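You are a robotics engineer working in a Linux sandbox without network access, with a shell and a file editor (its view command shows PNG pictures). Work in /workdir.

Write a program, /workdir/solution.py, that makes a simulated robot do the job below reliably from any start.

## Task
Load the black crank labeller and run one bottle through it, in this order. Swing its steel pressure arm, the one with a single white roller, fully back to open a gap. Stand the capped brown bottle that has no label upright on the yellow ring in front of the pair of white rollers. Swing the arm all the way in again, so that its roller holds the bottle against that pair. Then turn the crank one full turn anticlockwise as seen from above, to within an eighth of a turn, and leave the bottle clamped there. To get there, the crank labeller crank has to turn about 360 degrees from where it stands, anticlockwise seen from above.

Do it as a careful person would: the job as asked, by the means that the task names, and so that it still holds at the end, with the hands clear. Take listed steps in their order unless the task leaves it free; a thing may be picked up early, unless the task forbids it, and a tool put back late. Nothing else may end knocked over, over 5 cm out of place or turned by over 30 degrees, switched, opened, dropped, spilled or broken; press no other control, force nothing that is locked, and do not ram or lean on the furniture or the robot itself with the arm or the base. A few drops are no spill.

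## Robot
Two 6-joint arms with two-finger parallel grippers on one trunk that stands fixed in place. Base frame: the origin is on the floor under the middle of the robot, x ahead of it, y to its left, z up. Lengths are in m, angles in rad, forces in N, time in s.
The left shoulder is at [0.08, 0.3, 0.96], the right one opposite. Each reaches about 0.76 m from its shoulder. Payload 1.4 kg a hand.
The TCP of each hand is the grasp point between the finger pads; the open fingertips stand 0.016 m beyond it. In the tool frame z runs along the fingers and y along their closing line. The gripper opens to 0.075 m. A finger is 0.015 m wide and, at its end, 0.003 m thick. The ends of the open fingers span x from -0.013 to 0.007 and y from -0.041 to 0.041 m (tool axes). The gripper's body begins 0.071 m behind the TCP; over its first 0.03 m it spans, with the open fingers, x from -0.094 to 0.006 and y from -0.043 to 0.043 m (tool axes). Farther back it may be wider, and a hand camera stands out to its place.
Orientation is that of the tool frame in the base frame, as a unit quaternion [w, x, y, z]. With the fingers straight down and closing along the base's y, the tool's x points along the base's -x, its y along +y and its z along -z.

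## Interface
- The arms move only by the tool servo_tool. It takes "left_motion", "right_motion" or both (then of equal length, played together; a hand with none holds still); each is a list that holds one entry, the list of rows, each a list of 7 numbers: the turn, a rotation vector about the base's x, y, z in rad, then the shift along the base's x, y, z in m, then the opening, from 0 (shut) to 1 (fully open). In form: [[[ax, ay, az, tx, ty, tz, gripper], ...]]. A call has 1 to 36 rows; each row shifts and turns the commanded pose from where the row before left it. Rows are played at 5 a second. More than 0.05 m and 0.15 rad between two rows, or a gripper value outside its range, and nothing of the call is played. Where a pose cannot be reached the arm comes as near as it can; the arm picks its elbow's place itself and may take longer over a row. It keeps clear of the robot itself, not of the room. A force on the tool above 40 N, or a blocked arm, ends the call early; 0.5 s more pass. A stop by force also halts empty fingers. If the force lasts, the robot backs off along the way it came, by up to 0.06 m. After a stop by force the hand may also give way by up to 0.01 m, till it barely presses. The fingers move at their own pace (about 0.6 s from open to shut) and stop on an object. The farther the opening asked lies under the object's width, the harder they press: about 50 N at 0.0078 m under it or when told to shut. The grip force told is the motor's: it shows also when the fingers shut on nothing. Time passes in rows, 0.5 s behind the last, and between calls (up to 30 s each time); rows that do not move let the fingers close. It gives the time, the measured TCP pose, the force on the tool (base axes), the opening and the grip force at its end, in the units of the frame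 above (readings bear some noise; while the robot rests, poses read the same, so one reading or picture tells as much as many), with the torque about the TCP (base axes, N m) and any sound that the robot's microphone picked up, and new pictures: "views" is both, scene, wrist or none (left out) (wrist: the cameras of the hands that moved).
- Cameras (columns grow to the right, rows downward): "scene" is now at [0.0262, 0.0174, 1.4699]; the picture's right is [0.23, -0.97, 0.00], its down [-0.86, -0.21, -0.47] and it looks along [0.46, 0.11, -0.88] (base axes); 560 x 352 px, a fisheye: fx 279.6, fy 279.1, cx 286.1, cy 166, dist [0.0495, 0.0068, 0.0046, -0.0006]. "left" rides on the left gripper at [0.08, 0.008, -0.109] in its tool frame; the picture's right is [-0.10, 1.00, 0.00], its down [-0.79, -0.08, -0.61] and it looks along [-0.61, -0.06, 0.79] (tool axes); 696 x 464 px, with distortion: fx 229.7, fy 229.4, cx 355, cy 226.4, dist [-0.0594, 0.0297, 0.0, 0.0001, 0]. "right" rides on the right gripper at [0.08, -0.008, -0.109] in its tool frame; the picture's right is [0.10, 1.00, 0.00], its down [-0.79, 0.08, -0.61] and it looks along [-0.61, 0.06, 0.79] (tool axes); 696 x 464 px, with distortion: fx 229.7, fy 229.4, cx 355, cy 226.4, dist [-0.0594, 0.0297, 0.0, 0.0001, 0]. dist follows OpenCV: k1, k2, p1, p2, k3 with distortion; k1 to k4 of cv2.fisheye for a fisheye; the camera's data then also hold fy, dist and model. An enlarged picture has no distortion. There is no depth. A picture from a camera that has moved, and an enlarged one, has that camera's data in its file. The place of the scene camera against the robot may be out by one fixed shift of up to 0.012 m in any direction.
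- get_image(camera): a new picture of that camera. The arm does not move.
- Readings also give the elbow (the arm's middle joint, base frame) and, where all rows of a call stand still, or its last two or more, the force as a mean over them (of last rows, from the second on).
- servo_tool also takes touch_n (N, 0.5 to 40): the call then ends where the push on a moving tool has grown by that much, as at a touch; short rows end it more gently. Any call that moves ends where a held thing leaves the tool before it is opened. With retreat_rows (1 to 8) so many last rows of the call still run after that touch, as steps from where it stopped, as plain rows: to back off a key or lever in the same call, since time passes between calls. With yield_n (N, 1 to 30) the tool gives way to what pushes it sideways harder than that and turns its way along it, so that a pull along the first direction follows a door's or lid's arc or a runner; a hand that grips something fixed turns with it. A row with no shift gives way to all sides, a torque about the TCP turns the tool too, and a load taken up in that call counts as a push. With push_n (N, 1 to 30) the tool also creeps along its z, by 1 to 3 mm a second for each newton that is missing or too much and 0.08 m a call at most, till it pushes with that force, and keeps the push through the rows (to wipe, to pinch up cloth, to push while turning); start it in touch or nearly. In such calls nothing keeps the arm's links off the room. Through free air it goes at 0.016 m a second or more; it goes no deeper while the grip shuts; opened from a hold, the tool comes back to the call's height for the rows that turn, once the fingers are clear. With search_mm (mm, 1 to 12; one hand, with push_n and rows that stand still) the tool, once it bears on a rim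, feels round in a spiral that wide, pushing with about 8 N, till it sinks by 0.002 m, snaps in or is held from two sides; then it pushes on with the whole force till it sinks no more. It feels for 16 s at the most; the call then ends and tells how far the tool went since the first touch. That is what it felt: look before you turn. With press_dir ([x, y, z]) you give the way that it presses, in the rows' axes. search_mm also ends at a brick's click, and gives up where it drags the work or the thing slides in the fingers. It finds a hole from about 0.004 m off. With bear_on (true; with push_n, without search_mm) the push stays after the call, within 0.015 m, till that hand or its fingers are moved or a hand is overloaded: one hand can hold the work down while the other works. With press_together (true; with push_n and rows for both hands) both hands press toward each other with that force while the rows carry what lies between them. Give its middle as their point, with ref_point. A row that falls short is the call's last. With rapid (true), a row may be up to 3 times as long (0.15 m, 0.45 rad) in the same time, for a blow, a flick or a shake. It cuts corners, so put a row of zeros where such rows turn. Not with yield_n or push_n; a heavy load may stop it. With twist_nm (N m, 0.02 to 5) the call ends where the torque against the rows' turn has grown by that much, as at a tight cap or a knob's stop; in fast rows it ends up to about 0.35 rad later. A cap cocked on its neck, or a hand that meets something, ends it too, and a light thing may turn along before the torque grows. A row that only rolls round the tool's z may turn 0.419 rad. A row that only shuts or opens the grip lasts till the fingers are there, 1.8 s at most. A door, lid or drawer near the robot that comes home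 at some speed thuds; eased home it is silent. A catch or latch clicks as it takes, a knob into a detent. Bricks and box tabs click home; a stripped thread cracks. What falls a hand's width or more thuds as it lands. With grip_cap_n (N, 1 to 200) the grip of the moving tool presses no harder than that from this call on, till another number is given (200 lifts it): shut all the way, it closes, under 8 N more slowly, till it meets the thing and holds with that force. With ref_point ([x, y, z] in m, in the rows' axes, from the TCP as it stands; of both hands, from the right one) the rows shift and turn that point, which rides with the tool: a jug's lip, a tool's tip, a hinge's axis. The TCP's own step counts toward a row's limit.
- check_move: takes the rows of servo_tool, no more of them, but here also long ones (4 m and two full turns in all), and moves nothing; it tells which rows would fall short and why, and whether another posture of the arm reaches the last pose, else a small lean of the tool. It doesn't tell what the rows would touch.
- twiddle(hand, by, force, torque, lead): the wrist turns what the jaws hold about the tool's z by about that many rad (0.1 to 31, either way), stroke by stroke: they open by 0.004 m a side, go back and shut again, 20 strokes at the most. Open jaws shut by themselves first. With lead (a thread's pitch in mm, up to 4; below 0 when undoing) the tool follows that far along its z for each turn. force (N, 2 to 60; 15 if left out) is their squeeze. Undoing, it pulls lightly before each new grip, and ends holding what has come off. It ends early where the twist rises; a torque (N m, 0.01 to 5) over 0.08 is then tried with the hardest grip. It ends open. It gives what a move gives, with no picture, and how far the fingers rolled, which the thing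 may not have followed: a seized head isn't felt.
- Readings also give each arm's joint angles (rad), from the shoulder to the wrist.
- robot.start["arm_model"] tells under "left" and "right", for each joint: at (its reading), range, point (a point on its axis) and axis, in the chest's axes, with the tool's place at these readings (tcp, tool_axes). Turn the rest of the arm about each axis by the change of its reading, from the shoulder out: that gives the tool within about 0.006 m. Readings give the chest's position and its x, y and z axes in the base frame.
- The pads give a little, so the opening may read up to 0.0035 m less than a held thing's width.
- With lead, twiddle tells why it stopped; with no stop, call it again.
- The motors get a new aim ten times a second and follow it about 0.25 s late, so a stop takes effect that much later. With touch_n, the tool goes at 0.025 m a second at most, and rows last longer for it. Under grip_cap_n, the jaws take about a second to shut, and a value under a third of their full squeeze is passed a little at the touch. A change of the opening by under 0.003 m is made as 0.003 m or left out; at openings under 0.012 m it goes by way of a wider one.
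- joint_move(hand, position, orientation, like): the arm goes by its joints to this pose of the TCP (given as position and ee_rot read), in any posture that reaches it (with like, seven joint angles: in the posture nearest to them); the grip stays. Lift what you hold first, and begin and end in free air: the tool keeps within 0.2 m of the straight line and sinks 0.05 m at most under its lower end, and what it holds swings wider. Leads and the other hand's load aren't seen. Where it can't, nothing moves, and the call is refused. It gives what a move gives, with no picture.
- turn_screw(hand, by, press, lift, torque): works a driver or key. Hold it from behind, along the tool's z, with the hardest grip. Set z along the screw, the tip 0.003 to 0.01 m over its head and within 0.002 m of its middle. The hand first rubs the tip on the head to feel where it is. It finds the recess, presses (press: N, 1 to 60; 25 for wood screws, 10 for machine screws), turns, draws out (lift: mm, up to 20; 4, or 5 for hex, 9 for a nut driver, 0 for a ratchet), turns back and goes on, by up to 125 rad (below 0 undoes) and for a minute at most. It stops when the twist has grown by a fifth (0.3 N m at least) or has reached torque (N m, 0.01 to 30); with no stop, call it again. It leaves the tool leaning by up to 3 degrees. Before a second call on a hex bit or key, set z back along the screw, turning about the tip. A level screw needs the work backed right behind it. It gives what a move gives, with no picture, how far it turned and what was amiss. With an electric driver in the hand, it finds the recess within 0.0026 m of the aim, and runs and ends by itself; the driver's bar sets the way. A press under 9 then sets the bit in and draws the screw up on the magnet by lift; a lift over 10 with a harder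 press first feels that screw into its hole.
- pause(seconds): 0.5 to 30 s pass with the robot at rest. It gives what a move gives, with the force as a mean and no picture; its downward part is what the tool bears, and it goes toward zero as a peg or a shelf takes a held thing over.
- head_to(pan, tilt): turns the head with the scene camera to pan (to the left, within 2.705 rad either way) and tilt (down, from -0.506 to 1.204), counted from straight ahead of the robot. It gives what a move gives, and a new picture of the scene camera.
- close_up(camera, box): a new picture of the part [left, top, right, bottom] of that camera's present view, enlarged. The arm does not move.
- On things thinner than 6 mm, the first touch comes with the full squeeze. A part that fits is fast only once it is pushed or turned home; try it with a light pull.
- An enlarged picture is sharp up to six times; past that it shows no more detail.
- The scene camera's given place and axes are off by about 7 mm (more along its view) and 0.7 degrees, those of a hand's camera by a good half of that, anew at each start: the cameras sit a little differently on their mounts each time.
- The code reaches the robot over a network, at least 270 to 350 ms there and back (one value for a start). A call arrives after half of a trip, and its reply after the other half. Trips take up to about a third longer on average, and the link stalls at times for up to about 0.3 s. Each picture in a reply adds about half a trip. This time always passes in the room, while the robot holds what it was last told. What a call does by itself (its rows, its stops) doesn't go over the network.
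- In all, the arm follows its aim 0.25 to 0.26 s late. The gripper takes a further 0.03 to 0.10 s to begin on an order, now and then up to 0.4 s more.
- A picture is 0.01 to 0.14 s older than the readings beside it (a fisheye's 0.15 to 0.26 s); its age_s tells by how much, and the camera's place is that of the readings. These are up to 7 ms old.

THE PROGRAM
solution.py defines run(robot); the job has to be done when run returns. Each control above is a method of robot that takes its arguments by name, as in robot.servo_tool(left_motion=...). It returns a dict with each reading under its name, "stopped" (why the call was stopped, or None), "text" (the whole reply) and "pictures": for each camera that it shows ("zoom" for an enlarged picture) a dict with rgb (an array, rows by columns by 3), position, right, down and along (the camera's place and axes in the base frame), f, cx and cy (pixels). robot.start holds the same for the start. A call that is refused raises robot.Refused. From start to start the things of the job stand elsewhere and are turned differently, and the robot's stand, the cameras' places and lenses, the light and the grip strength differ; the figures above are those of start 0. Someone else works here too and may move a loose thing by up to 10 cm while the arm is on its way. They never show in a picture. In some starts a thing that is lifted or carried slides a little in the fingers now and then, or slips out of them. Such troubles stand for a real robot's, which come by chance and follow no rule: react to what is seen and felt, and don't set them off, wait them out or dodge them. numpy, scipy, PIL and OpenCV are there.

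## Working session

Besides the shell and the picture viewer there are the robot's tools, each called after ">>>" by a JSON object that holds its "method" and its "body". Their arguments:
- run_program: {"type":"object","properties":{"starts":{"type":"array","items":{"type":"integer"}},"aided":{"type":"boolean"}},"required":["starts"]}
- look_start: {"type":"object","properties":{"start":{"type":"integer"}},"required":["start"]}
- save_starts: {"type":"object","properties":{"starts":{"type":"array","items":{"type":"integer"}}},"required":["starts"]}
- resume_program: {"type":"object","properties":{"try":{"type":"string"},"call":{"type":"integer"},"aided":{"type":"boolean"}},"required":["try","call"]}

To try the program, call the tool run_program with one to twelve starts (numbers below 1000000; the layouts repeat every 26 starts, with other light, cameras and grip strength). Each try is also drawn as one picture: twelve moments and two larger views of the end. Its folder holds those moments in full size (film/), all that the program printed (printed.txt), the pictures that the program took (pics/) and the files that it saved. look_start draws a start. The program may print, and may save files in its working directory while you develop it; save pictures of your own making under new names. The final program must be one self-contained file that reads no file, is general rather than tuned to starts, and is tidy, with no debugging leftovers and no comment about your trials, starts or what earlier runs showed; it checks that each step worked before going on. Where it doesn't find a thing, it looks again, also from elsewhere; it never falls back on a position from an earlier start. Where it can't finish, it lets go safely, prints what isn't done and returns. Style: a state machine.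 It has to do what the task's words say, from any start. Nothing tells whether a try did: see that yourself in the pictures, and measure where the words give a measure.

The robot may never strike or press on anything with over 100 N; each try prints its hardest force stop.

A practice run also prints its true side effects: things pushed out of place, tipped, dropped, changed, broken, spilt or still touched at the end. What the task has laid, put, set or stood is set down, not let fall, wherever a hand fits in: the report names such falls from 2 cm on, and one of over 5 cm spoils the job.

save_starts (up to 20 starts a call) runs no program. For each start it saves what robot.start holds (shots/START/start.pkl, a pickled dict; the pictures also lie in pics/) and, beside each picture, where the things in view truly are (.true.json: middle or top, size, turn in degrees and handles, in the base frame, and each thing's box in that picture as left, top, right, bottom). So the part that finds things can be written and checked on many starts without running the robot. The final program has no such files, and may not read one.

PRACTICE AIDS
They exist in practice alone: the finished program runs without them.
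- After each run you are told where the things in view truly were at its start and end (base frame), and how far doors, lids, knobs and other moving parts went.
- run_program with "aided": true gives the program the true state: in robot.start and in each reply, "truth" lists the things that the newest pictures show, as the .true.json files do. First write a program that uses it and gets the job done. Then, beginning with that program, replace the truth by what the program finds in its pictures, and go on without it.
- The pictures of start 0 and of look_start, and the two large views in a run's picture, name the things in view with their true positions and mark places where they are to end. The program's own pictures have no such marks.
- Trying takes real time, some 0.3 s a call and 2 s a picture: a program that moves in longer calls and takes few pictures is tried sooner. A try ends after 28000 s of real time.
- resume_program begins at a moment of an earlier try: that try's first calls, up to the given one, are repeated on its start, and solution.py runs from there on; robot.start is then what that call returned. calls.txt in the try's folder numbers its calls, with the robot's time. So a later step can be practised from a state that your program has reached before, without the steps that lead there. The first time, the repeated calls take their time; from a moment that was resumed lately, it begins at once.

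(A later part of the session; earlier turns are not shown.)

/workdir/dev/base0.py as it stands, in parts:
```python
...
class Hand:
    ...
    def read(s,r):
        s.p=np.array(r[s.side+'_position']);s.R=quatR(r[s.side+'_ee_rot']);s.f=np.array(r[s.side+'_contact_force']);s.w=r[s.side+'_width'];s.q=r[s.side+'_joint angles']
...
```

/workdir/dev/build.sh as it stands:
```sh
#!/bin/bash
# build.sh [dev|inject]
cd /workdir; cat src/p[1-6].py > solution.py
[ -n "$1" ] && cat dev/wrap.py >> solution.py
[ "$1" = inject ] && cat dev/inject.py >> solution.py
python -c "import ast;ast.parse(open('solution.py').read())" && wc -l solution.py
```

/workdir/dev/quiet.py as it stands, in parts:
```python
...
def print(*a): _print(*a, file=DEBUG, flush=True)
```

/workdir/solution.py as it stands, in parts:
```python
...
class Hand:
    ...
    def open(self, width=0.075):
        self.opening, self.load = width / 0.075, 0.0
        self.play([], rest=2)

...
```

```bash
cd /workdir && cat src/p1.py src/p2.py src/p3.py src/p4.py
```

```text
"""Load the crank labeller with the unlabelled bottle and turn its crank once.

Outline models of the labeller and the bottle are fitted to the camera pictures. The fits tell where
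the things are, and also correct the arms' inexact readings. The left hand works the pressure arm and
the bottle, the right hand the crank. The state machine is the class Job at the end.
"""
from collections import Counter

import cv2
import numpy as np
from scipy.linalg import block_diag
from scipy.optimize import least_squares
from scipy.spatial.transform import Rotation

UP = np.array([0.0, 0.0, 1.0])
DEG = np.pi / 180
RANDOM = np.random.default_rng(0)


# ---------------------------------------------------------------- geometry

def turn(vector):
    return cv2.Rodrigues(np.asarray(vector, float))[0]


def unit(v):
    return v / np.maximum(np.linalg.norm(v, axis=-1, keepdims=True), 1e-12)


def heading(angle):
    return np.array([np.cos(angle), np.sin(angle), 0.0])


def pose(position=(0, 0, 0), axes=np.eye(3)):
    frame = np.eye(4)
    frame[:3, :3], frame[:3, 3] = axes, position
    return frame


def pose_from_axes(position, axes):
    u, _, vt = np.linalg.svd(np.array(axes, float).T)
    return pose(position, u @ vt)


def inv(frame):
    return pose(-frame[:3, :3].T @ frame[:3, 3], frame[:3, :3].T)


def apply(frame, points):
    return np.asarray(points, float) @ frame[:3, :3].T + frame[:3, 3]


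def nudged(frame, step):
    """The frame shifted by step[:3] and turned about its own origin by step[3:6]."""
    return pose(frame[:3, 3] + step[:3], turn(step[3:6]) @ frame[:3, :3])


def gap(a, b):
    """The step that nudges frame a into frame b."""
    return np.concatenate([b[:3, 3] - a[:3, 3], Rotation.from_matrix(b[:3, :3] @ a[:3, :3].T).as_rotvec()])


def tool_axes(yaw, pitch, roll=0.0):
    """Fingers pointing along yaw and pitch below the horizon; at roll 0 they close sideways."""
    level = np.array([[-np.sin(pitch), 0, np.cos(pitch)], [0, 1, 0], [-np.cos(pitch), 0, -np.sin(pitch)]])
    return turn(yaw * UP) @ level @ turn(roll * UP)


def backed(tool, distance):
    return tool @ pose([0, 0, -distance])


def spread(*deviations):
    return np.diag(np.square(deviations))


# ---------------------------------------------------------------- fitting outlines to pictures

BRIGHT, DARK = 1, -1


def sample(image, px):
    """The image's values at any array of pixel positions; NaN outside of it."""
    flat = px.reshape(-1, 2).astype(np.float32)
    grid = np.concatenate([flat, np.zeros((-len(flat) % 2048, 2), np.float32)]).reshape(-1, 2048, 2)
    values = cv2.remap(image, grid, None, cv2.INTER_LINEAR, borderValue=np.nan)
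    return values.ravel()[:len(flat)].reshape(px.shape[:-1])


class View:
    """A picture with its camera."""

    def __init__(self, picture):
        self.rgb = np.asarray(picture["rgb"], np.float32)
        self.pose = pose_from_axes(picture["position"], [picture[k] for k in ("right", "down", "along")])
        self.focal = np.array([picture["f"], picture.get("fy", picture["f"])], float)
        self.centre = np.array([picture["cx"], picture["cy"]], float)
        self.lens, self.dist = picture.get("model"), picture.get("dist")
        self.size = np.array(self.rgb.shape[1::-1])
        self.hidden = np.zeros(self.rgb.shape[:2], np.uint8)
        self.blurred = {}

    def project(self, points):
        """Pixel positions of points given in the camera's own frame."""
        xy = points[..., :2] / np.maximum(points[..., 2:], 1e-3)
        r2 = np.sum(xy ** 2, axis=-1, keepdims=True)
        if self.lens == "fisheye":
            r = np.sqrt(r2) + 1e-9
            angle = np.arctan(r)
            xy = xy * angle / r * (1 + sum(k * angle ** (2 * i + 2) for i, k in enumerate(self.dist)))
        elif self.lens == "radial":
            k1, k2, _, _, k3 = self.dist
            r2 = np.minimum(r2, 5.0)
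            xy = xy * (1 + k1 * r2 + k2 * r2 ** 2 + k3 * r2 ** 3)
        return xy * self.focal + self.centre

    def hide(self, points):
        """Leave out what lies behind the hull of these points of the camera's frame."""
        cv2.fillConvexPoly(self.hidden, cv2.convexHull(self.project(points).astype(np.int32)), 1)

    def grey(self, blur):
        if blur not in self.blurred:
            self.blurred[blur] = np.where(self.hidden, np.float32(np.nan),
                                          cv2.GaussianBlur(self.rgb.mean(axis=2), (0, 0), blur))
        return self.blurred[blur]


class Cylinder:
    """An upright cylinder; `ends` names the rims that show: t(op), b(ottom)."""

    def __init__(self, frame, radius, low, high, tone, ends="tb", count=8):
        self.frame, self.radius, self.low, self.high = frame, radius, low, high
        self.tone, self.ends, self.count = tone, ends, count

    def outline(self, eye):
        facing = np.arctan2(eye[1], eye[0])
        half = np.arccos(min(self.radius / np.hypot(eye[0], eye[1]), 0.99))
        s = (np.arange(self.count) + 0.5) / self.count
        rows = []
        for side in (-1, 1):
            out = np.tile(heading(facing + side * half), (self.count, 1))
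            z = self.low + (self.high - self.low) * (0.05 + 0.9 * s)
            rows.append((self.radius * out + np.outer(z, UP), np.tile(UP, (self.count, 1)), out))
        for end, z, up in (("t", self.high, 1), ("b", self.low, -1)):
            if end in self.ends:
                far = up * (eye[2] - z) > 0
                a = facing + far * np.pi + (np.pi - half if far else half) * 0.85 * (2 * s - 1)
                out = np.stack([np.cos(a), np.sin(a), 0 * a], axis=1)
                rows.append((self.radius * out + z * UP, out[:, [1, 0, 2]] * [-1, 1, 0], out + up * UP))
        points, along, out = (np.concatenate(column) for column in zip(*rows))
        return points, along, out, np.ones(len(points), bool)

    def blocks(self, eye, rays):
        a = np.sum(rays[:, :2] ** 2, axis=1) + 1e-12
        b = rays[:, :2] @ eye[:2] / a
        root = b ** 2 - (eye[:2] @ eye[:2] - self.radius ** 2) / a
        width = np.sqrt(np.maximum(root, 0))
        t = (np.array([[self.low], [self.high]]) - eye[2]) / (rays[:, 2] + 1e-12)
        near, far = np.maximum(-b - width, t.min(axis=0)), np.minimum(-b + width, t.max(axis=0))
        return (root > 0) & (near < far) & (near < 0.99) & (far > 0)


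class Block:
    """A box with rounded edges; its lowest edges show only with `floor`."""

    def __init__(self, frame, low, high, rounding, tone, count=8, floor=False):
        self.frame, self.low, self.high = frame, np.array(low, float), np.array(high, float)
        self.rounding, self.tone = rounding, tone
        ends = np.array([self.low + rounding, self.high - rounding])
        s = 0.05 + 0.9 * (np.arange(count) + 0.5) / count
        rows = []
        for k in np.flatnonzero(ends[1] - ends[0] > 0.012):
            i, j = (k + 1) % 3, (k + 2) % 3
            for a, b in np.ndindex(2, 2):
                if floor or (2, 0) not in ((i, a), (j, b)):
                    points, faces = np.empty((count, 3)), np.zeros((count, 3))
                    points[:, i], points[:, j], points[:, k] = ends[a, i], ends[b, j], np.interp(s, (0, 1), ends[:, k])
                    faces[:, i], faces[:, j] = 2 * a - 1, 2 * b - 1
                    rows.append((points, np.tile(np.eye(3)[k], (count, 1)), faces))
        self.points, self.along, self.faces = (np.concatenate(column) for column in zip(*rows))

    def outline(self, eye):
        out = unit(np.cross(self.along, self.points - eye))
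        out *= np.sign(np.sum(out * self.faces, axis=1, keepdims=True))
        return self.points + self.rounding * out, self.along, out, np.all(out * self.faces >= 0, axis=1)

    def blocks(self, eye, rays):
        inset = 0.3 * self.rounding
        t = (np.array([self.low + inset, self.high - inset])[:, None] - eye) / (rays + 1e-12)
        near, far = t.min(axis=0).max(axis=1), t.max(axis=0).min(axis=1)
        return (near < far) & (near < 0.99) & (far > 0)


class Wire:
    """An edge along a chain of corners; out(points) tells on which side the background lies."""

    def __init__(self, frame, corners, out, tone, count=1):
        self.frame, self.tone = frame, tone
        corners, s = np.array(corners, float), (np.arange(count)[:, None, None] + 0.5) / count
        self.points = (corners[:-1] * (1 - s) + corners[1:] * s).reshape(-1, 3)
        self.along, self.out = np.tile(unit(np.diff(corners, axis=0)), (count, 1)), out(self.points)

    def outline(self, eye):
        return self.points, self.along, self.out, np.ones(len(self.points), bool)

    def blocks(self, eye, rays):
        return np.zeros(len(rays), bool)


def outlines(parts, camera):
    """Outline points of the parts as the camera sees them: place, direction, outer side, use, part."""
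    rows = []
    for k, part in enumerate(parts):
        points, along, out, used = part.outline(apply(inv(part.frame), camera[:3, 3]))
        axes = part.frame[:3, :3].T
        rows.append((apply(part.frame, points), along @ axes, out @ axes, used, np.full(len(points), k)))
    return [np.concatenate(column) for column in zip(*rows)]


class Edges:
    """The edges that a model should show. model(x) gives the camera's pose, the parts, and what may hide them."""

    def __init__(self, view, model, x):
        self.view, self.model, self.x = view, model, x
        camera, parts, obstacles = model(x)
        points, along, out, used, owner = outlines(parts, camera)
        eye, to_camera = camera[:3, 3], inv(camera)
        across = unit(np.cross(along, points - eye))
        across *= np.sign(np.sum(across * out, axis=1, keepdims=True))
        px, ahead, beside = (view.project(apply(to_camera, points + 1e-4 * d)) for d in (0, along, across))
        tangent = unit(ahead - px)
        normal = tangent[:, ::-1] * [1, -1]
        normal *= np.sign(np.sum(normal * (beside - px), axis=1, keepdims=True))
        used &= (apply(to_camera, points)[:, 2] > 0.03) & np.isfinite(sample(view.grey(0.7), px))
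        for k, part in enumerate(parts + obstacles):
            to_part = inv(part.frame)
            used &= (owner == k) | ~part.blocks(apply(to_part, eye), (points - eye) @ to_part[:3, :3].T)
        self.used, self.px, self.normal, self.tangent = used, px[used], normal[used], tangent[used]
        self.tone = np.array([part.tone for part in parts])[owner[used]]

    def flow(self, directions):
        """How far the edge points move in the picture for a step along each column of `directions`."""
        moved = []
        for step in directions.T:
            camera, parts, _ = self.model(self.x + 0.01 * step)
            moved.append(self.view.project(apply(inv(camera), outlines(parts, camera)[0][self.used])) - self.px)
        flow = 100 * np.stack(moved, axis=-1)
        size = np.abs(flow).max(axis=(1, 2))
        flow[size > 20 * np.percentile(size, 90)] = 0
        return flow

    def contrast(self, shifts, width=1.0):
        """Step in brightness across each edge at each of its shifts: in grey levels, and from -1 to 1."""
        grey, px = self.view.grey(0.7 * width), self.px[:, None] + shifts
        inner, outer = (sample(grey, px + side * width * self.normal[:, None]) for side in (-1, 1))
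        step = self.tone[:, None] * (inner - outer)
        return np.nan_to_num(step), np.nan_to_num(step / (np.abs(step) + 3 + 0.08 * (inner + outer)))

    def match(self, reach):
        """Offset and strength of the best real edge within reach of each edge point."""
        d = np.arange(-reach - 0.5, reach + 0.75, 0.5)
        shifts = d[None, :, None] * self.normal[:, None]
        step, strength = np.mean([self.contrast(shifts + t * self.tangent[:, None]) for t in (-1.2, 0, 1.2)], axis=0)
        a, b, c = step[:, :-2], step[:, 1:-1], step[:, 2:]
        merit = np.where((b >= a) & (b > c), strength[:, 1:-1], 0) * np.exp(-(d[1:-1] / reach) ** 2)
        n, best = np.arange(len(merit)), merit.argmax(axis=1)
        a, b, c = a[n, best], b[n, best], c[n, best]
        offset = d[best + 1] + 0.25 * np.clip((c - a) / np.maximum(2 * b - a - c, 1e-6), -1, 1)
        return offset, np.where(merit[n, best] > 0, strength[n, best + 1], 0)

    def quality(self, width=1.0):
        """Mean contrast along the outline."""
        return float(self.contrast(np.zeros(2), width)[1].sum() / max(len(self.px), 12)) if len(self.px) else 0.0


def search(view, model, mean, cov, count=3000):
    """Random search within the prior, narrowing round by round. Gives the score and the best guess."""
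    edges, root = Edges(view, model, mean), np.linalg.cholesky(cov)
    if len(edges.px) < 12:
        return 0.0, mean
    flow = edges.flow(root)
    slopes = np.einsum("nkd,nk->nd", flow, edges.normal)
    stiffness = slopes.T @ slopes / len(slopes)
    guesses = 1.3 * RANDOM.normal(size=(count, len(mean)))
    for width in np.geomspace(np.clip(np.sqrt(np.trace(stiffness)) / 4, 1.5, 6), 1.2, 5):
        score = edges.contrast((flow @ guesses.T).transpose(0, 2, 1), width)[1].mean(axis=0)
        score -= 0.004 * np.sum(guesses ** 2, axis=1)
        best = guesses[np.argsort(-score)[:25]]
        scatter = np.linalg.inv(4 * np.eye(len(mean)) + stiffness * len(mean) / width ** 2)
        guesses = np.concatenate([best, np.repeat(best, 40, axis=0) +
                                  RANDOM.multivariate_normal(0 * mean, scatter, 1000)])
    return score.max(), mean + root @ best[0]


class Fit:
    """The model's parameters x that best explain a view, given their prior mean and covariance."""

    def __init__(self, view, model, mean, cov, count=3000):
        mean, root = np.array(mean, float), np.linalg.cholesky(cov)
        self.x, self.cov = search(view, model, mean, cov, count)[1], cov
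        for reach in (6, 4, 3, 2, 2):
            edges = Edges(view, model, self.x)
            if len(edges.px) < 12:
                break
            offset, strength = edges.match(reach)
            slopes, step = np.einsum("nkd,nk->nd", edges.flow(root), edges.normal), 0 * mean
            for scale in reach * np.array([1, 0.5, 0.3, 0.25]):
                weighted = slopes.T * strength ** 2 / (1 + ((offset - slopes @ step) / scale) ** 2)
                information = weighted @ slopes + np.eye(len(mean))
                step = np.linalg.solve(information, weighted @ offset - np.linalg.solve(root, self.x - mean))
            self.x, self.cov = self.x + root @ step, root @ np.linalg.inv(information) @ root.T
        self.edges = Edges(view, model, self.x)
        self.quality = self.edges.quality()


# ---------------------------------------------------------------- the things, by their shapes
# The labeller's frame has its origin in the middle of the yellow ring and x toward the roller pair.

TABLE = -0.03
BOTTLE_RADIUS, CAP_RADIUS, CAP_LOW, CAP_TOP = 0.0195, 0.014, 0.078, 0.094

# Roller pair, label reel with its plate, both rims of the ring, gearbox, name plate, deck.
FIXED_PARTS = [
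    Cylinder(pose([0.028, 0.02, 0]), 0.012, 0.002, 0.055, BRIGHT),
    Cylinder(pose([0.028, -0.02, 0]), 0.012, 0.002, 0.055, BRIGHT),
    Cylinder(pose([0.155, 0.05, 0]), 0.0523, 0.015, 0.0627, BRIGHT, "t", 10),
    Cylinder(pose([0.155, 0.05, 0]), 0.0653, 0.0107, 0.0127, BRIGHT, "b", 14),
    Wire(pose(), [0.022 * heading(a * 15 * DEG) for a in range(25)], lambda p: p, BRIGHT),
    Wire(pose(), [0.0196 * heading(a * 15 * DEG) for a in range(25)], lambda p: -p, BRIGHT),
    Block(pose(), [-0.0195, -0.2095, -0.01], [0.1005, -0.1205, 0.1003], 0.009, DARK),
    Block(pose(), [-0.0202, -0.2053, 0.0331], [-0.0197, -0.1283, 0.0573], 0, BRIGHT, floor=True),
    Block(pose(), [-0.0695, -0.2195, TABLE], [0.2297, 0.1395, 0], 0.005, DARK, count=12)]


class Lever:
    """A part that turns about an upright axis. At angle 0 its handle lies in the direction `zero`."""

    pivot = radius = zero = angle = None

    def handle(self, angle, height=0.0):
        return self.pivot + self.radius * heading(angle + self.zero) + height * UP

    def tangent(self, angle):
        return heading(angle + self.zero + 90 * DEG)


class PressureArm(Lever):
    """Its angle is 0 when it is all the way in, and BACK when it is fully back."""

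    pivot, radius, zero = np.array([-0.05, -0.085, 0.0]), 0.16, 90 * DEG
    BACK, CLAMPING, POST_TOP = 50 * DEG, 2.6 * DEG, 0.0916

    def candidates(self):
        return np.arange(-1, 52) * DEG

    def parts(self, angle):
        arm = pose(self.pivot, turn(angle * UP))
        return [Cylinder(arm @ pose([0.028, 0.085, 0]), 0.011, 0.0245, 0.0555, BRIGHT, count=6),
                Cylinder(pose(self.handle(angle)), 0.009, 0.025, self.POST_TOP, DARK, "t"),
                Block(arm, [-0.007, 0.01, 0.014], [0.007, 0.15, 0.0233], 0.001, BRIGHT, floor=True)]


class Crank(Lever):
    """Its angle is counted on, anticlockwise, past full turns."""

    pivot, radius, zero = np.array([0.04, -0.165, 0.0]), 0.055, 0.0
    KNOB_RADIUS = 0.0116

    def candidates(self):
        return (self.angle or 0.0) + np.arange(-200, 160, 2) * DEG

    def parts(self, angle):
        knob = pose(self.handle(angle))
        return [Cylinder(knob, self.KNOB_RADIUS, 0.14, 0.1855, DARK, "t", 10),
                Cylinder(knob, 0.008, 0.124, 0.127, DARK, "b", 5)]


def bottle_parts(foot, slimming=0.0):
    """The glass mirrors its surroundings at the very edge, so it looks more or less slimmer than it is."""
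    return [Cylinder(foot, 0.0175 - slimming, 0.0015, 0.064, DARK, "b", 14),
            Cylinder(foot, CAP_RADIUS, CAP_LOW, CAP_TOP, DARK, "t", 10)]


def finger_parts():
    """The outline of the open fingers as the hand's camera sees it, in the tool frame."""
    chains = [([[0.0076, 0.0397, 0.0115], [0.0076, 0.0441, -0.0135], [0.0076, 0.0594, -0.05]], [0, 1, 0], 10),
              ([[-0.0109, 0.0375, 0.0095], [-0.0393, 0.0375, -0.0325]], [-1, 0, 0], 14),
              ([[0.0076, 0.0385, 0.0125], [0.0076, 0.0398, 0.0125]], [0, 0, 1], 3)]
    return [Wire(pose(), np.multiply(corners, mirror), lambda p: 0 * p + np.multiply(out, mirror), DARK, count)
            for corners, out, count in chains for mirror in ([1, 1, 1], [1, -1, 1])]


def gripper_hulls(width):
    """Hulls round the two fingers and the gripper's body, in the tool frame."""
    finger = np.array([[0.009, -0.002, 0.015], [0.009, 0.005, 0.015], [-0.012, -0.002, 0.013], [0.009, 0.026, -0.05],
                       [0.009, 0.026, -0.07], [-0.06, -0.002, -0.06]]) + [0, width / 2, 0]
    body = np.array([[0.009, 0.06, -0.058], [0.02, 0.06, -0.11], [-0.06, 0.05, -0.08]])
    return [finger, finger * [1, -1, 1], np.concatenate([body, body * [1, -1, 1]])]


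# ---------------------------------------------------------------- finding the things

def labeller_frame(x):
    return pose(x[:3], turn(x[3] * UP))


def spot_labeller(view):
    """Search the bench in a view of the scene camera. Gives the fit of the labeller's place and yaw."""
    def model(x):
        return inv(labeller_frame(x)) @ view.pose, FIXED_PARTS, []

    cells = [np.array([x, y, 0.93, 0.0]) for x in (0.45, 0.6, 0.75) for y in np.arange(-0.45, 0.5, 0.15)]
    found = sorted((search(view, model, cell, spread(0.05, 0.05, 0.03, 0.15)) for cell in cells), key=lambda f: -f[0])
    return max((Fit(view, model, x, spread(0.015, 0.015, 0.03, 0.08)) for _, x in found[:4]), key=lambda f: f.quality)


def spot_lever(view, camera, lever):
    """The angle at which a lever fits the view best, the expected one favoured; None if it does not show."""
    angles = lever.candidates()
    scores = [Edges(view, lambda a: (camera, lever.parts(a), FIXED_PARTS), angle).quality(1.5) for angle in angles]
    favour = 0.0 if lever.angle is None else 0.07 * (np.abs(angles - lever.angle) < 20 * DEG)
    return angles[np.argmax(np.add(scores, favour))] if max(scores) > 0.2 else None


class GlassView(View):
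    """A view in which brown glass, which mirrors the bench, is darkened so that it stands out."""

    def __init__(self, view):
        vars(self).update(vars(view), blurred={})
        rgb = cv2.GaussianBlur(view.rgb, (0, 0), 1.0) + 1
        r, g, b = np.moveaxis(rgb / np.median(rgb / rgb[..., 1:2], axis=(0, 1)).astype(np.float32), -1, 0)
        self.brown = np.clip(10 * (r - g - 0.7 * np.maximum(g - b, 0)) / (g + 25), 0, 1) * (view.hidden == 0)
        self.rgb = view.rgb * (1 - 0.4 * self.brown[..., None])

    def facing(self, camera, feet, heights, sideways, radius):
        """Mean brownness of the side that upright cylinders at `feet` turn to the camera."""
        toward = unit((camera[:3, 3] - feet) * [1, 1, 0])
        points = [feet + z * UP + s * np.cross(UP, toward) + np.sqrt(max(radius ** 2 - s ** 2, 0)) * toward
                  for z in heights for s in sideways]
        return np.nan_to_num(sample(self.brown, self.project(apply(inv(camera), points)))).mean(axis=0)

    def glass(self, camera, feet):
        return self.facing(camera, feet, np.linspace(0.01, 0.07, 6), (-0.012, 0, 0.012), BOTTLE_RADIUS)

    def spots(self, camera, centre, reach):
        """Places round `centre`, at its height, where a brown bottle may stand; the likeliest first."""
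        steps = np.arange(-reach, reach, 0.005)
        feet = np.stack(np.meshgrid(steps, steps, [0.0]), axis=-1)[:, :, 0] + centre
        beside = self.facing(camera, feet, (0.01, 0.03, 0.05, 0.07), (-0.026, 0.026), 0)
        beyond_ends = self.facing(camera, feet, (-0.01, 0.088), (-0.006, 0, 0.006), CAP_RADIUS)
        score = self.glass(camera, feet) - 0.7 * beside - 0.5 * beyond_ends
        peaks = (score == cv2.dilate(score, np.ones((15, 15)))) & (score > 0.15)
        return feet[peaks][np.argsort(-score[peaks])]

    def standing_bottle(self, camera, centre, reach, obstacles, level_doubt=0.004, among_others=False):
        """The foot of the bottle, if it stands within reach of `centre` and at its height; else None.

        It has to be brown from foot to shoulder (no label) but not on top (a cap). Among other bottles,
        all of that has to show clearly.
        """
        def model(x):
            return camera, bottle_parts(pose(x[:3]), x[3]), obstacles

        for foot in self.spots(camera, centre, reach)[:4]:
            for doubt in (0.015, 0.006):
                fit = Fit(self, model, [*foot[:2], centre[2], 0], spread(doubt, doubt, level_doubt, 0.0007), 1000)
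                foot = fit.x[:3]
            cap = Edges(self, lambda x: (camera, bottle_parts(pose(x))[1:], obstacles), foot)
            glass, top = self.glass(camera, foot), self.facing(camera, foot, (0.088, 0.093), (-0.005, 0, 0.005), 0.01)
            clear = min(fit.quality, glass, cap.quality()) > 0.38 if among_others else min(fit.quality, glass) > 0.28
            if clear and top < 0.4:
                return foot
        return None

    def cap_rim(self, camera):
        """How high the cap's lower rim is in the frame of a bottle close before the camera; None if unseen."""
        rims, band = np.outer(np.arange(0.06, 0.088, 0.0005), UP), np.arange(0.0005, 0.006, 0.001)
        below, above = (self.facing(camera, rims, side * band, (-0.006, 0, 0.006), CAP_RADIUS) for side in (-1, 1))
        return rims[np.argmax(below - above), 2] if np.max(below - above) > 0.45 else None
```

```bash
cd /workdir && cat src/p5.py; cat dev/wrap.py; python -m pyflakes --version 2>/dev/null
```

```text
# ---------------------------------------------------------------- the arms

class Hitch(Exception):
    """A step did not go as planned."""


class Chain:
    """An arm's kinematics."""

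    def __init__(self, model, chest):
        self.used = [i for i, axis in enumerate(model["axis"]) if np.linalg.norm(axis) > 0.5]
        self.rest = np.array(model["at"])[self.used]
        self.low, self.high = np.array(model["range"], float)[self.used].T
        self.low[2] = 0.3  # the elbow short of straight
        self.points = apply(chest, np.array(model["point"])[self.used])
        self.axes = unit(np.array(model["axis"])[self.used]) @ chest[:3, :3].T
        self.tool = chest @ pose_from_axes(model["tcp"], model["tool_axes"])

    def forward(self, joints):
        frame = np.eye(4)
        for point, axis, angle in zip(self.points, self.axes, joints - self.rest):
            axes = turn(axis * angle)
            frame = frame @ pose(point - axes @ point, axes)
        return frame @ self.tool

    def jacobian(self, joints):
        tool = self.forward(joints)
        return np.array([gap(tool, self.forward(joints + d)) for d in 1e-5 * np.eye(len(joints))]).T / 1e-5


class Hand:
    """One arm, worked in the labeller's frame.

    The readings are off by an offset in each joint and a shift of the whole arm. A Kalman filter
    learns both from what the hand's camera sees, so that poses given here are true ones.
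    """

    STIFFNESS = np.array([90.0, 80.0, 80.0, 12.0, 12.0, 10.0])  # N m / rad
    FIRST_DOUBT = spread(*np.array([1.0, 1.3, 1.1, 3.5, 2.5, 2.5]) * DEG, 0.012, 0.012, 0.012)
    PLAY = spread(*[0.2 * DEG] * 6, *[0.0005] * 3)

    def __init__(self, robot, side, labeller):
        self.robot, self.side, self.labeller = robot, side, labeller
        start = robot.start
        chest = pose_from_axes(start["chest position"], start["chest axes"])
        self.chain = Chain(start["arm_model"][side], inv(labeller) @ chest)
        self.shoulder = self.chain.points[0]
        self.note(start)
        self.aim, self.opening, self.load = self.read, 1.0, 0.0
        self.error, self.doubt = np.zeros(9), self.FIRST_DOUBT
        view = View(start["pictures"][side])
        self.given_mount = self.mount = inv(labeller @ self.read) @ view.pose
        self.mount_quality = 0.2
        self.calibrate(view)

    def note(self, reply):
        w, x, y, z = reply[self.side + "_ee_rot"]
        read = pose(reply[self.side + "_position"], Rotation.from_quat([x, y, z, w]).as_matrix())
        self.read = inv(self.labeller) @ read
        self.joints = np.array(reply[self.side + "_joint angles"])[self.chain.used]
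        self.width = reply[self.side + "_width"]

    # where the hand truly is

    def calibrate(self, view):
        """Find how the camera sits on the hand from the outline of the open fingers."""
        fingers = finger_parts()
        fit = Fit(view, lambda x: (nudged(self.given_mount, x), fingers, []), np.zeros(6),
                  spread(*[0.0035] * 3, *[0.004] * 3))
        if fit.quality > self.mount_quality:
            self.mount, self.mount_quality = nudged(self.given_mount, fit.x), fit.quality

    def placed(self, joints):
        return pose(self.error[6:]) @ self.chain.forward(joints + self.error[:6])

    @property
    def now(self):
        return nudged(self.read, gap(self.chain.forward(self.joints), self.placed(self.joints)))

    @property
    def camera(self):
        return self.now @ self.mount

    def error_slopes(self):
        return np.hstack([self.chain.jacobian(self.joints + self.error[:6]), np.eye(6, 3)])

    def pose_doubt(self):
        slopes = self.error_slopes()
        return slopes @ self.doubt @ slopes.T

    def learn(self, seen, seen_doubt):
        """Take in the pose that a fit found, starting from `now` and `pose_doubt`."""
        before = self.pose_doubt()
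        gain = self.doubt @ self.error_slopes().T @ np.linalg.inv(before)
        for _ in range(2):
            self.error = self.error + gain @ gap(self.now, seen)
        self.doubt = self.doubt - gain @ (before - seen_doubt) @ gain.T + self.PLAY

    # planning

    def solve(self, target):
        """Joint readings that bring the hand to a pose, and by how much they miss it."""
        low, high = self.chain.low, self.chain.high
        found = least_squares(lambda q: gap(self.placed(q), target) * [1, 1, 1, 0.2, 0.2, 0.2],
                              np.clip(self.joints, low + 0.01, high - 0.01), bounds=(low, high), max_nfev=40)
        return found.x, np.linalg.norm(found.fun)

    def steepest(self, poses_at, most):
        """The steepest pitch at which it gets to all of poses_at(pitch) with some bend of the elbow to spare."""
        for pitch in np.arange(most, 0, -3 * DEG):
            if all(miss < 0.001 and joints[2] > 0.62 for joints, miss in map(self.solve, poses_at(pitch))):
                return pitch
        return 0.0

    def bearing(self, point):
        return np.arctan2(point[1] - self.shoulder[1], point[0] - self.shoulder[0])

    def command(self, target, force=(0, 0, 0)):
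        """The pose to ask for, so that the soft joints exert `force` when the hand is at `target`."""
        joints = self.solve(target)[0]
        joints = joints + self.chain.jacobian(joints)[:3].T @ (force + self.load * UP) / self.STIFFNESS
        return self.chain.forward(np.clip(joints, self.chain.low, self.chain.high))

    def compliance(self, direction):
        return np.sum((self.chain.jacobian(self.joints)[:3].T @ direction) ** 2 / self.STIFFNESS)

    # moving

    def play(self, aims, step=0.03, rest=1, **options):
        """Move the commanded pose through `aims`, at most `step` a row."""
        rows, axes = [], self.labeller[:3, :3]
        for aim in aims:
            move = gap(self.aim, aim)
            count = int(max(np.linalg.norm(move[:3]) / step, np.linalg.norm(move[3:]) / min(5 * step, 0.14))) + 1
            rows += [[*(axes @ move[3:] / count).tolist(), *(axes @ move[:3] / count).tolist(), self.opening]] * count
            self.aim = aim
        rows += [[0.0] * 6 + [self.opening]] * rest
        for first in range(0, len(rows), 36):
            reply = self.robot.servo_tool(**{self.side + "_motion": [rows[first:first + 36]]}, **options)
            self.note(reply)
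            if reply["stopped"] or "out of reach" in reply["text"]:
                self.aim = self.read
                if aims:
                    raise Hitch(f"the {self.side} hand stopped: {reply['stopped'] or 'out of reach'}")
        return reply

    def move(self, *targets, step=0.03):
        """Go through the poses in straight lines."""
        self.play([self.command(target) for target in targets], step)

    def travel(self, target):
        """Go to a pose by the joints, which keeps them inside their ranges on the way."""
        first, last = np.clip(self.joints, self.chain.low, self.chain.high), self.solve(target)[0]
        count = int(np.abs(last - first).max() / 0.07) + 2
        self.play([self.chain.forward(q) for q in np.linspace(first, last, count)[1:]], step=0.045)

    def settle(self, target, within=0.0025):
        """Work off what the joints' friction leaves of the way to a pose."""
        for _ in range(5):
            miss = target[:3, 3] - self.now[:3, 3]
            if np.linalg.norm(miss) < within:
                break
            self.play([pose(0.6 * miss) @ self.aim])

    def withdraw(self, back, up=0.0):
        away = backed(self.now, back)
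        self.move(away, pose(up * UP) @ away, step=0.02)

    def drive(self, lever, path, goal, stride, limit):
        """Lead a lever along the hand poses path(angle) to the goal, leaning on it the harder the more it lags."""
        way, force = np.sign(goal - lever.angle), 2.0
        for _ in range(20):
            before = lever.angle
            ahead = before + way * min(stride, way * (goal - before) + 0.15 * stride)
            self.play([self.command(path(angle), way * force * lever.tangent(angle))
                       for angle in np.linspace(before, ahead, 4)[1:]], rest=2)
            at, near = self.now[:2, 3], before + way * stride * np.linspace(-2, 5, 141)
            lever.angle = min(near, key=lambda angle: np.linalg.norm(path(angle)[:2, 3] - at))
            stuck = force == limit and way * (lever.angle - before) < 0.1 * stride
            if stuck or way * (goal - lever.angle) < 0.2 * stride:
                break
            lag = way * (ahead - lever.angle) * lever.radius
            force = np.clip(force + 0.7 * lag / self.compliance(lever.tangent(lever.angle)), -0.3 * limit, limit)
        self.move(path(lever.angle), step=0.015)

    def grip(self, force):
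        self.opening = 0.0
        self.play([], rest=3, grip_cap_n=force)

    def open(self, width=0.075):
        self.opening, self.load = width / 0.075, 0.0
        self.play([], rest=2)

    def look(self):
        """A view from the hand's camera with the gripper left out."""
        picture = self.play([], views="wrist")["pictures"][self.side]
        if self.width > 0.074 and self.mount_quality < 0.55:
            self.calibrate(View(picture))
        view = View(picture)
        for hull in gripper_hulls(self.width):
            view.hide(apply(inv(self.mount), hull))
        return view


# ---- dev logging
import pickle, time, os, traceback
from PIL import Image, ImageDraw
np.set_printoptions(precision=1, suppress=True, linewidth=200)
DEBUG = open('debug.txt', 'w')
def dbg(*a): print(*a, file=DEBUG, flush=True)
DEV = dict(truth={}, n=0, job=None, views=[], t=0)
def _note_truth(r):
    DEV['t'] = r.get('time_s', DEV['t'])
    for t in r.get('truth') or []: DEV['truth'][t['name']] = t
def _truth():
    T = DEV['truth']
    if not T: return ''
    o = np.array(T.get('labeller cradle', {}).get('top', [0, 0, 0])); b = T.get('unlabelled full bottle')
    s = 'TRUE arm %.1f crank %.1f' % (50 - T.get('crank labeller pressure arm', {}).get('now', 999), T.get('crank labeller crank', {}).get('now', 999) - 90)
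    if b: s += f" bottle {(np.array(b['centre']) - o - [0, 0, .045]) * 1e3} tilt {b.get('tilt')}"
    return s
_play = Hand.play
def play(self, aims, step=0.03, rest=1, **o):
    try:
        r = _play(self, aims, step, rest, **o)
    except Hitch as h:
        dbg('   HITCH', h, 'at', self.now[:3, 3] * 1e3, 'w', self.width, DEV.get('text', '')[-600:]); raise
    if aims or 'views' not in o:
        dbg('   ', self.side[0], 't %.0f' % r['time_s'], 'at', self.now[:3, 3] * 1e3, 'lag', gap(self.aim, self.read)[:3] * 1e3, '%.1fdeg' % (np.linalg.norm(gap(self.aim, self.read)[3:]) / DEG), 'F', np.array(r[self.side + '_contact_force']), 'w %.1f' % (self.width * 1e3), 'elb %.2f' % self.joints[2])
    return r
Hand.play = play
def _draw(e, text):
    v = e.view; rgb = (255 * (np.clip(v.rgb, 0, 255) / 255) ** .7).astype(np.uint8)
    rgb[v.hidden > 0, 2] = np.minimum(rgb[v.hidden > 0, 2].astype(int) + 40, 255)
    im = np.ascontiguousarray(rgb)
    if len(e.px):
        off, st = e.match(2)
        for p, s, o in zip(e.px, st, off):
            cv2.circle(im, (int(p[0] * 16), int(p[1] * 16)), 14, (0, 255, 0) if s > .25 and abs(o) < .8 else (255, 255, 0) if s > .25 else (255, 0, 0), -1, cv2.LINE_AA, 4)
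    im = Image.fromarray(im)
    if v.size[0] == 696: im = im.rotate(180)
    ImageDraw.Draw(im).text((4, 4), text, fill=(255, 0, 0))
    DEV['n'] += 1; im.save('f%03d.jpg' % DEV['n'], quality=88)
    return DEV['n']
_fit = Fit.__init__
def fit(self, *a, **k):
    _fit(self, *a, **k); DEV['fit'] = self
Fit.__init__ = fit
_reg = Job.register
def reg(self, hand, view, lever=None):
    ok = _reg(self, hand, view, lever); f = DEV['fit']
    n = _draw(f.edges, 'reg q %.2f' % f.quality)
    dbg(f'  f{n} REG', hand.side[0], 'OK' if ok else 'FAIL', 'q %.2f n %d' % (f.quality, len(f.edges.px)), 'step', f.x[:3] * 1e3, f.x[3:] / DEG, 'angle %.1f' % (lever.angle / DEG) if lever else '', _truth())
    return ok
Job.register = reg
_sb = GlassView.standing_bottle
def sb(self, camera, centre, reach, *a, **k):
    DEV['fit'] = None; r = _sb(self, camera, centre, reach, *a, **k); f = DEV['fit']
    n = _draw(f.edges, 'bottle') if f else 0
    dbg(f'  f{n} STANDING', None if r is None else r * 1e3, 'q %.2f brown %.2f slim %.1f' % (f.quality, self.glass(camera, f.x[:3]), f.x[3] * 1e3) if f else 'no spot', _truth())
    return r
GlassView.standing_bottle = sb
_hb = GlassView.cap_rim
def hb(self, camera):
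    r = _hb(self, camera); j = DEV['job']; P = j.left.mount @ inv(camera) @ pose(((r or CAP_LOW) - CAP_LOW) * UP); W = j.left.now @ P
    n = _draw(Edges(self, lambda x: (j.left.mount, bottle_parts(P), []), 0), 'held')
    dbg(f'  f{n} HELD', r and 'slid %.1f' % ((CAP_LOW - r) * 1e3), 'w %.1f' % (j.left.width * 1e3), 'tcp', inv(P)[:3, 3] * 1e3, 'foot', W[:3, 3] * 1e3, 'tilt', W[:2, 2] / DEG, _truth())
    return r
GlassView.cap_rim = hb
_steep = Hand.steepest
def steep(self, *a):
    p = _steep(self, *a); dbg('  pitch %.0f' % (p / DEG)); return p
Hand.steepest = steep
_drive = Hand.drive
def drive(self, lever, path, goal, **k):
    dbg('  drive %.0f -> %.0f' % (lever.angle / DEG, goal / DEG)); _drive(self, lever, path, goal, **k); dbg('  drove to %.1f' % (lever.angle / DEG))
Hand.drive = drive
def _state(name):
    f = getattr(Job, name)
    def g(self):
        dbg('STATE', name, 't %.0f' % DEV['t']); return f(self)
    setattr(Job, name, g)
for _n in 'find_labeller inspect open_arm close_arm find_bottle pick carry set_down inspect_crank turn_crank recover give_up'.split(): _state(_n)
class Spy:
    def __init__(s, robot): s.r, s.start, s.Refused = robot, robot.start, robot.Refused
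    def __getattr__(s, n):
        def call(**k):
            r = getattr(s.r, n)(**k); _note_truth(r); DEV['text'] = '|'.join(l for l in r['text'].split('\n') if ': [' not in l)
            if 'sound' in r['text'] or 'heard' in r['text']: dbg('    SOUND', [l for l in r['text'].split('\n') if 'sound' in l or 'heard' in l])
            return r
        return call
def run(robot):
    _note_truth(robot.start); DEV['job'] = job = Job(Spy(robot))
    try: job.run()
    except Exception: dbg(traceback.format_exc()); raise
```

```bash
cd /workdir && dev/build.sh && grep -n -i -E "debug|truth|open\(['\"]|pickle|trial|start [0-9]" solution.py; python - <<'E'
import ast,re
src=open('/workdir/solution.py').read()
t=ast.parse(src)
names=set()
for n in ast.walk(t):
    if isinstance(n,(ast.FunctionDef,ast.ClassDef)): names.add(n.name)
    if isinstance(n,ast.Name) and isinstance(n.ctx,ast.Store): names.add(n.id)
    if isinstance(n,ast.Attribute) and isinstance(n.ctx,ast.Store): names.add(n.attr)
    if isinstance(n,ast.arg): names.add(n.arg)
print([x for x in sorted(names) if len(re.findall(r'\b'+re.escape(x)+r'\b',src))<2])
E
md5sum solution.py; cp solution.py dev/final_a.py
```

```text
1044 solution.py
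[]
ee64ecfcff8bd38d7c974eb1e615078d  solution.py
```

>>> {"method": "run_program", "body": {"starts": [300,301,302,303,304,305,306,307,308,309,310,311]}}

```text
start 300: the program ran to its end; ended at 324 s after 155 calls; force stops 0; side effects: none; picture: runs/022_start300/film.png
truly, at the start (base frame, m): crank labeller pressure arm middle [0.571, 0.183, 0.965], turned to 50.0 degrees (shut 0.0, open 50.0); unlabelled full bottle middle [0.415, -0.104, 0.945], turned -22.0 degrees; labeller cradle top [0.62, 0.16, 0.93], turned -90.0 degrees; crank labeller crank middle [0.66, -0.043, 1.067], turned to 0.0 degrees (shut 0.0, open 360.0); open amber bottle middle [0.4, 0.43, 0.945], turned 0.0 degrees; bottle cap middle [0.4, -0.7, 0.986], turned 0.0 degrees; ginger syrup bottle middle [0.4, -0.7, 0.945], turned 0.0 degrees; crank labeller pressure roller middle [0.598, 0.16, 0.97], turned to -0.0 degrees (shut 0.0, open 360.0); unshrunk neck band middle [0.49, -0.64, 0.912], turned 0.0 degrees; bottle cap middle [0.4, -0.78, 0.986], turned 0.0 degrees; crank labeller left drive roller middle [0.648, 0.18, 0.958], turned to 0.0 degrees (shut 0.0, open 360.0); mint syrup bottle middle [0.4, -0.78, 0.945], turned 0.0 degrees; unshrunk neck band middle [0.539, -0.647, 0.912], turned 0.0 degrees; crank labeller right drive roller middle [0.648, 0.14, 0.958], turned to 0.0 degrees (shut 0.0, open 360.0); bottle cap middle [0.415, -0.104, 0.986], turned -22.0 degrees; unshrunk neck band middle [0.547, -0.711, 0.912], turned 0.0 degrees
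truly, at the end (base frame, m): crank labeller pressure arm middle [0.566, 0.183, 0.965], turned to 47.6 degrees (shut 0.0, open 50.0); unlabelled full bottle middle [0.624, 0.16, 0.976], turned 55.0 degrees; labeller cradle top [0.62, 0.16, 0.93], turned -90.0 degrees; crank labeller crank middle [0.659, -0.043, 1.067], turned to 358.0 degrees (shut 0.0, open 360.0); open amber bottle middle [0.4, 0.43, 0.945], turned 0.0 degrees; shrink oven door middle [0.658, -0.355, 1.039], turned to 0.0 degrees (shut 0.0, open 120.0); crank labeller pressure roller middle [0.594, 0.161, 0.97], turned to 546.9 degrees (shut 0.0, open 360.0); bottle cap middle [0.624, 0.16, 1.016], turned 55.0 degrees; crank labeller left drive roller middle [0.648, 0.18, 0.958], turned to 487.1 degrees (shut 0.0, open 360.0); shrink oven heat dial middle [0.658, -0.525, 1.078], turned to -0.0 degrees (shut 0.0, open 120.0); open amber bottle middle [0.4, 0.7, 0.945], turned 0.0 degrees; crank labeller right drive roller middle [0.648, 0.14, 0.958], turned to 486.8 degrees (shut 0.0, open 360.0); shrink oven run button middle [0.667, -0.505, 1.0], slid to -0.0 (shut 0.0, open 0.004); air rinser power switch middle [0.717, 0.515, 1.03], turned to 0.0 degrees (shut 0.0, open 90.0); bottle cap middle [0.4, -0.7, 0.986], turned 0.0 degrees; unshrunk neck band middle [0.49, -0.64, 0.912], turned 0.0 degrees
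truly, parts that move: crank labeller pressure arm turns from 0 (shut) to 50 (open) degrees: 50 at the start, -0 to 50 on the way, 47.6 at the end; crank labeller crank turns from 0 (shut) to 360 (open) degrees: 0 at the start, 0 to 358 on the way, 358 at the end; crank labeller pressure roller turns from 0 (shut) to 360 (open) degrees: -0 at the start, -0 to 546.9 on the way, 546.9 at the end; crank labeller left drive roller turns from 0 (shut) to 360 (open) degrees: 0 at the start, -0.4 to 488.2 on the way, 487.1 at the end; crank labeller right drive roller turns from 0 (shut) to 360 (open) degrees: 0 at the start, -6.1 to 487.5 on the way, 486.8 at the end; crank labeller label reel turns from 0 (shut) to 360 (open) degrees: 0 at the start, 0 to 105.3 on the way, 105.3 at the end; air rinser power switch turns from 0 (shut) to 90 (open) degrees: 0 at the start, 0 to 0 on the way, 0 at the end; air rinser rinse button slides from 0 (shut) to 4 (open) mm: -0 at the start, -0 to -0 on the way, -0 at the end
Done: the bottle is clamped and the crank turned.

start 301: the program ran to its end; ended at 326 s after 154 calls; force stops 0; side effects: none; picture: runs/022_start301/film.png
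truly, at the start (base frame, m): crank labeller pressure arm middle [0.571, 0.183, 0.965], turned to 50.0 degrees (shut 0.0, open 50.0); unlabelled full bottle middle [0.395, -0.114, 0.945], turned 130.0 degrees; labeller cradle top [0.62, 0.16, 0.93], turned -90.0 degrees; crank labeller crank middle [0.66, -0.043, 1.067], turned to 0.0 degrees (shut 0.0, open 360.0); open amber bottle middle [0.39, 0.43, 0.945], turned 0.0 degrees; bottle cap middle [0.4, -0.7, 0.986], turned 0.0 degrees; ginger syrup bottle middle [0.4, -0.7, 0.945], turned 0.0 degrees; crank labeller pressure roller middle [0.598, 0.16, 0.97], turned to -0.0 degrees (shut 0.0, open 360.0); unshrunk neck band middle [0.49, -0.64, 0.912], turned 0.0 degrees; bottle cap middle [0.4, -0.78, 0.986], turned 0.0 degrees; crank labeller left drive roller middle [0.648, 0.18, 0.958], turned to 0.0 degrees (shut 0.0, open 360.0); mint syrup bottle middle [0.4, -0.78, 0.945], turned 0.0 degrees; unshrunk neck band middle [0.539, -0.647, 0.912], turned 0.0 degrees; unshrunk neck band middle [0.498, -0.704, 0.912], turned 0.0 degrees; bottle cap middle [0.395, -0.114, 0.986], turned 130.0 degrees; crank labeller right drive roller middle [0.648, 0.14, 0.958], turned to 0.0 degrees (shut 0.0, open 360.0)
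truly, at the end (base frame, m): crank labeller pressure arm middle [0.566, 0.183, 0.965], turned to 47.6 degrees (shut 0.0, open 50.0); unlabelled full bottle middle [0.624, 0.16, 0.976], turned -145.0 degrees; labeller cradle top [0.62, 0.16, 0.93], turned -90.0 degrees; crank labeller crank middle [0.656, -0.042, 1.067], turned to 354.4 degrees (shut 0.0, open 360.0); open amber bottle middle [0.39, 0.43, 0.945], turned 0.0 degrees; shrink oven door middle [0.658, -0.355, 1.039], turned to 0.0 degrees (shut 0.0, open 120.0); crank labeller pressure roller middle [0.594, 0.161, 0.97], turned to 548.6 degrees (shut 0.0, open 360.0); bottle cap middle [0.624, 0.16, 1.016], turned -145.0 degrees; crank labeller left drive roller middle [0.648, 0.18, 0.958], turned to 481.6 degrees (shut 0.0, open 360.0); shrink oven heat dial middle [0.658, -0.525, 1.078], turned to -0.0 degrees (shut 0.0, open 120.0); open amber bottle middle [0.39, 0.7, 0.945], turned 0.0 degrees; crank labeller right drive roller middle [0.648, 0.14, 0.958], turned to 479.9 degrees (shut 0.0, open 360.0); shrink oven run button middle [0.667, -0.505, 1.0], slid to -0.0 (shut 0.0, open 0.004); air rinser power switch middle [0.717, 0.515, 1.03], turned to 0.0 degrees (shut 0.0, open 90.0); bottle cap middle [0.4, -0.7, 0.986], turned 0.0 degrees; air rinser rinse button middle [0.727, 0.515, 0.96], slid to -0.0 (shut 0.0, open 0.004)
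truly, parts that move: crank labeller pressure arm turns from 0 (shut) to 50 (open) degrees: 50 at the start, -0 to 50 on the way, 47.6 at the end; crank labeller crank turns from 0 (shut) to 360 (open) degrees: 0 at the start, 0 to 354.4 on the way, 354.4 at the end; crank labeller pressure roller turns from 0 (shut) to 360 (open) degrees: -0 at the start, -0 to 548.6 on the way, 548.6 at the end; crank labeller left drive roller turns from 0 (shut) to 360 (open) degrees: 0 at the start, 0 to 484.6 on the way, 481.6 at the end; crank labeller right drive roller turns from 0 (shut) to 360 (open) degrees: 0 at the start, 0 to 483.7 on the way, 479.9 at the end; crank labeller label reel turns from 0 (shut) to 360 (open) degrees: 0 at the start, 0 to 105.3 on the way, 105.3 at the end; air rinser power switch turns from 0 (shut) to 90 (open) degrees: 0 at the start, 0 to 0 on the way, 0 at the end; air rinser rinse button slides from 0 (shut) to 4 (open) mm: -0 at the start, -0 to -0 on the way, -0 at the end
Done: the bottle is clamped and the crank turned.

start 302: the program ran to its end; ended at 368 s after 170 calls; force stops 0; side effects: none; picture: runs/022_start302/film.png
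truly, at the start (base frame, m): crank labeller pressure arm middle [0.571, 0.183, 0.965], turned to 50.0 degrees (shut 0.0, open 50.0); unlabelled full bottle middle [0.392, -0.136, 0.945], turned -57.0 degrees; labeller cradle top [0.62, 0.16, 0.93], turned -90.0 degrees; crank labeller crank middle [0.66, -0.043, 1.067], turned to 0.0 degrees (shut 0.0, open 360.0); open amber bottle middle [0.381, 0.43, 0.945], turned 0.0 degrees; bottle cap middle [0.4, -0.7, 0.986], turned 0.0 degrees; ginger syrup bottle middle [0.4, -0.7, 0.945], turned 0.0 degrees; crank labeller pressure roller middle [0.598, 0.16, 0.97], turned to -0.0 degrees (shut 0.0, open 360.0); unshrunk neck band middle [0.49, -0.64, 0.912], turned 0.0 degrees; bottle cap middle [0.4, -0.78, 0.986], turned 0.0 degrees; bottle cap middle [0.392, -0.136, 0.986], turned -57.0 degrees; mint syrup bottle middle [0.4, -0.78, 0.945], turned 0.0 degrees; crank labeller left drive roller middle [0.648, 0.18, 0.958], turned to 0.0 degrees (shut 0.0, open 360.0); unshrunk neck band middle [0.539, -0.647, 0.912], turned 0.0 degrees; unshrunk neck band middle [0.498, -0.704, 0.912], turned 0.0 degrees; crank labeller right drive roller middle [0.648, 0.14, 0.958], turned to 0.0 degrees (shut 0.0, open 360.0)
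truly, at the end (base frame, m): crank labeller pressure arm middle [0.566, 0.183, 0.965], turned to 47.5 degrees (shut 0.0, open 50.0); unlabelled full bottle middle [0.624, 0.16, 0.976], turned 31.0 degrees; labeller cradle top [0.62, 0.16, 0.93], turned -90.0 degrees; crank labeller crank middle [0.658, -0.043, 1.067], turned to 357.2 degrees (shut 0.0, open 360.0); open amber bottle middle [0.381, 0.43, 0.945], turned 0.0 degrees; shrink oven door middle [0.658, -0.355, 1.039], turned to 0.0 degrees (shut 0.0, open 120.0); crank labeller pressure roller middle [0.594, 0.161, 0.97], turned to 544.4 degrees (shut 0.0, open 360.0); bottle cap middle [0.624, 0.16, 1.016], turned 31.0 degrees; crank labeller left drive roller middle [0.648, 0.18, 0.958], turned to 480.7 degrees (shut 0.0, open 360.0); shrink oven heat dial middle [0.658, -0.525, 1.078], turned to -0.0 degrees (shut 0.0, open 120.0); open amber bottle middle [0.381, 0.7, 0.945], turned 0.0 degrees; crank labeller right drive roller middle [0.648, 0.14, 0.958], turned to 480.3 degrees (shut 0.0, open 360.0); shrink oven run button middle [0.667, -0.505, 1.0], slid to -0.0 (shut 0.0, open 0.004); air rinser power switch middle [0.717, 0.515, 1.03], turned to 0.0 degrees (shut 0.0, open 90.0); bottle cap middle [0.4, -0.7, 0.986], turned 0.0 degrees; unshrunk neck band middle [0.49, -0.64, 0.912], turned 0.0 degrees
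truly, parts that move: crank labeller pressure arm turns from 0 (shut) to 50 (open) degrees: 50 at the start, -0 to 50 on the way, 47.5 at the end; crank labeller crank turns from 0 (shut) to 360 (open) degrees: 0 at the start, 0 to 357.2 on the way, 357.2 at the end; crank labeller pressure roller turns from 0 (shut) to 360 (open) degrees: -0 at the start, -0 to 544.8 on the way, 544.4 at the end; crank labeller left drive roller turns from 0 (shut) to 360 (open) degrees: 0 at the start, -2.3 to 480.7 on the way, 480.7 at the end; crank labeller right drive roller turns from 0 (shut) to 360 (open) degrees: 0 at the start, -3.8 to 480.3 on the way, 480.3 at the end; crank labeller label reel turns from 0 (shut) to 360 (open) degrees: 0 at the start, 0 to 105.1 on the way, 105.1 at the end; air rinser power switch turns from 0 (shut) to 90 (open) degrees: 0 at the start, 0 to 0 on the way, 0 at the end; air rinser rinse button slides from 0 (shut) to 4 (open) mm: -0 at the start, -0 to -0 on the way, -0 at the end
Done: the bottle is clamped and the crank turned.

start 303: the program ran to its end; ended at 330 s after 159 calls; force stops 0; side effects: none; picture: runs/022_start303/film.png
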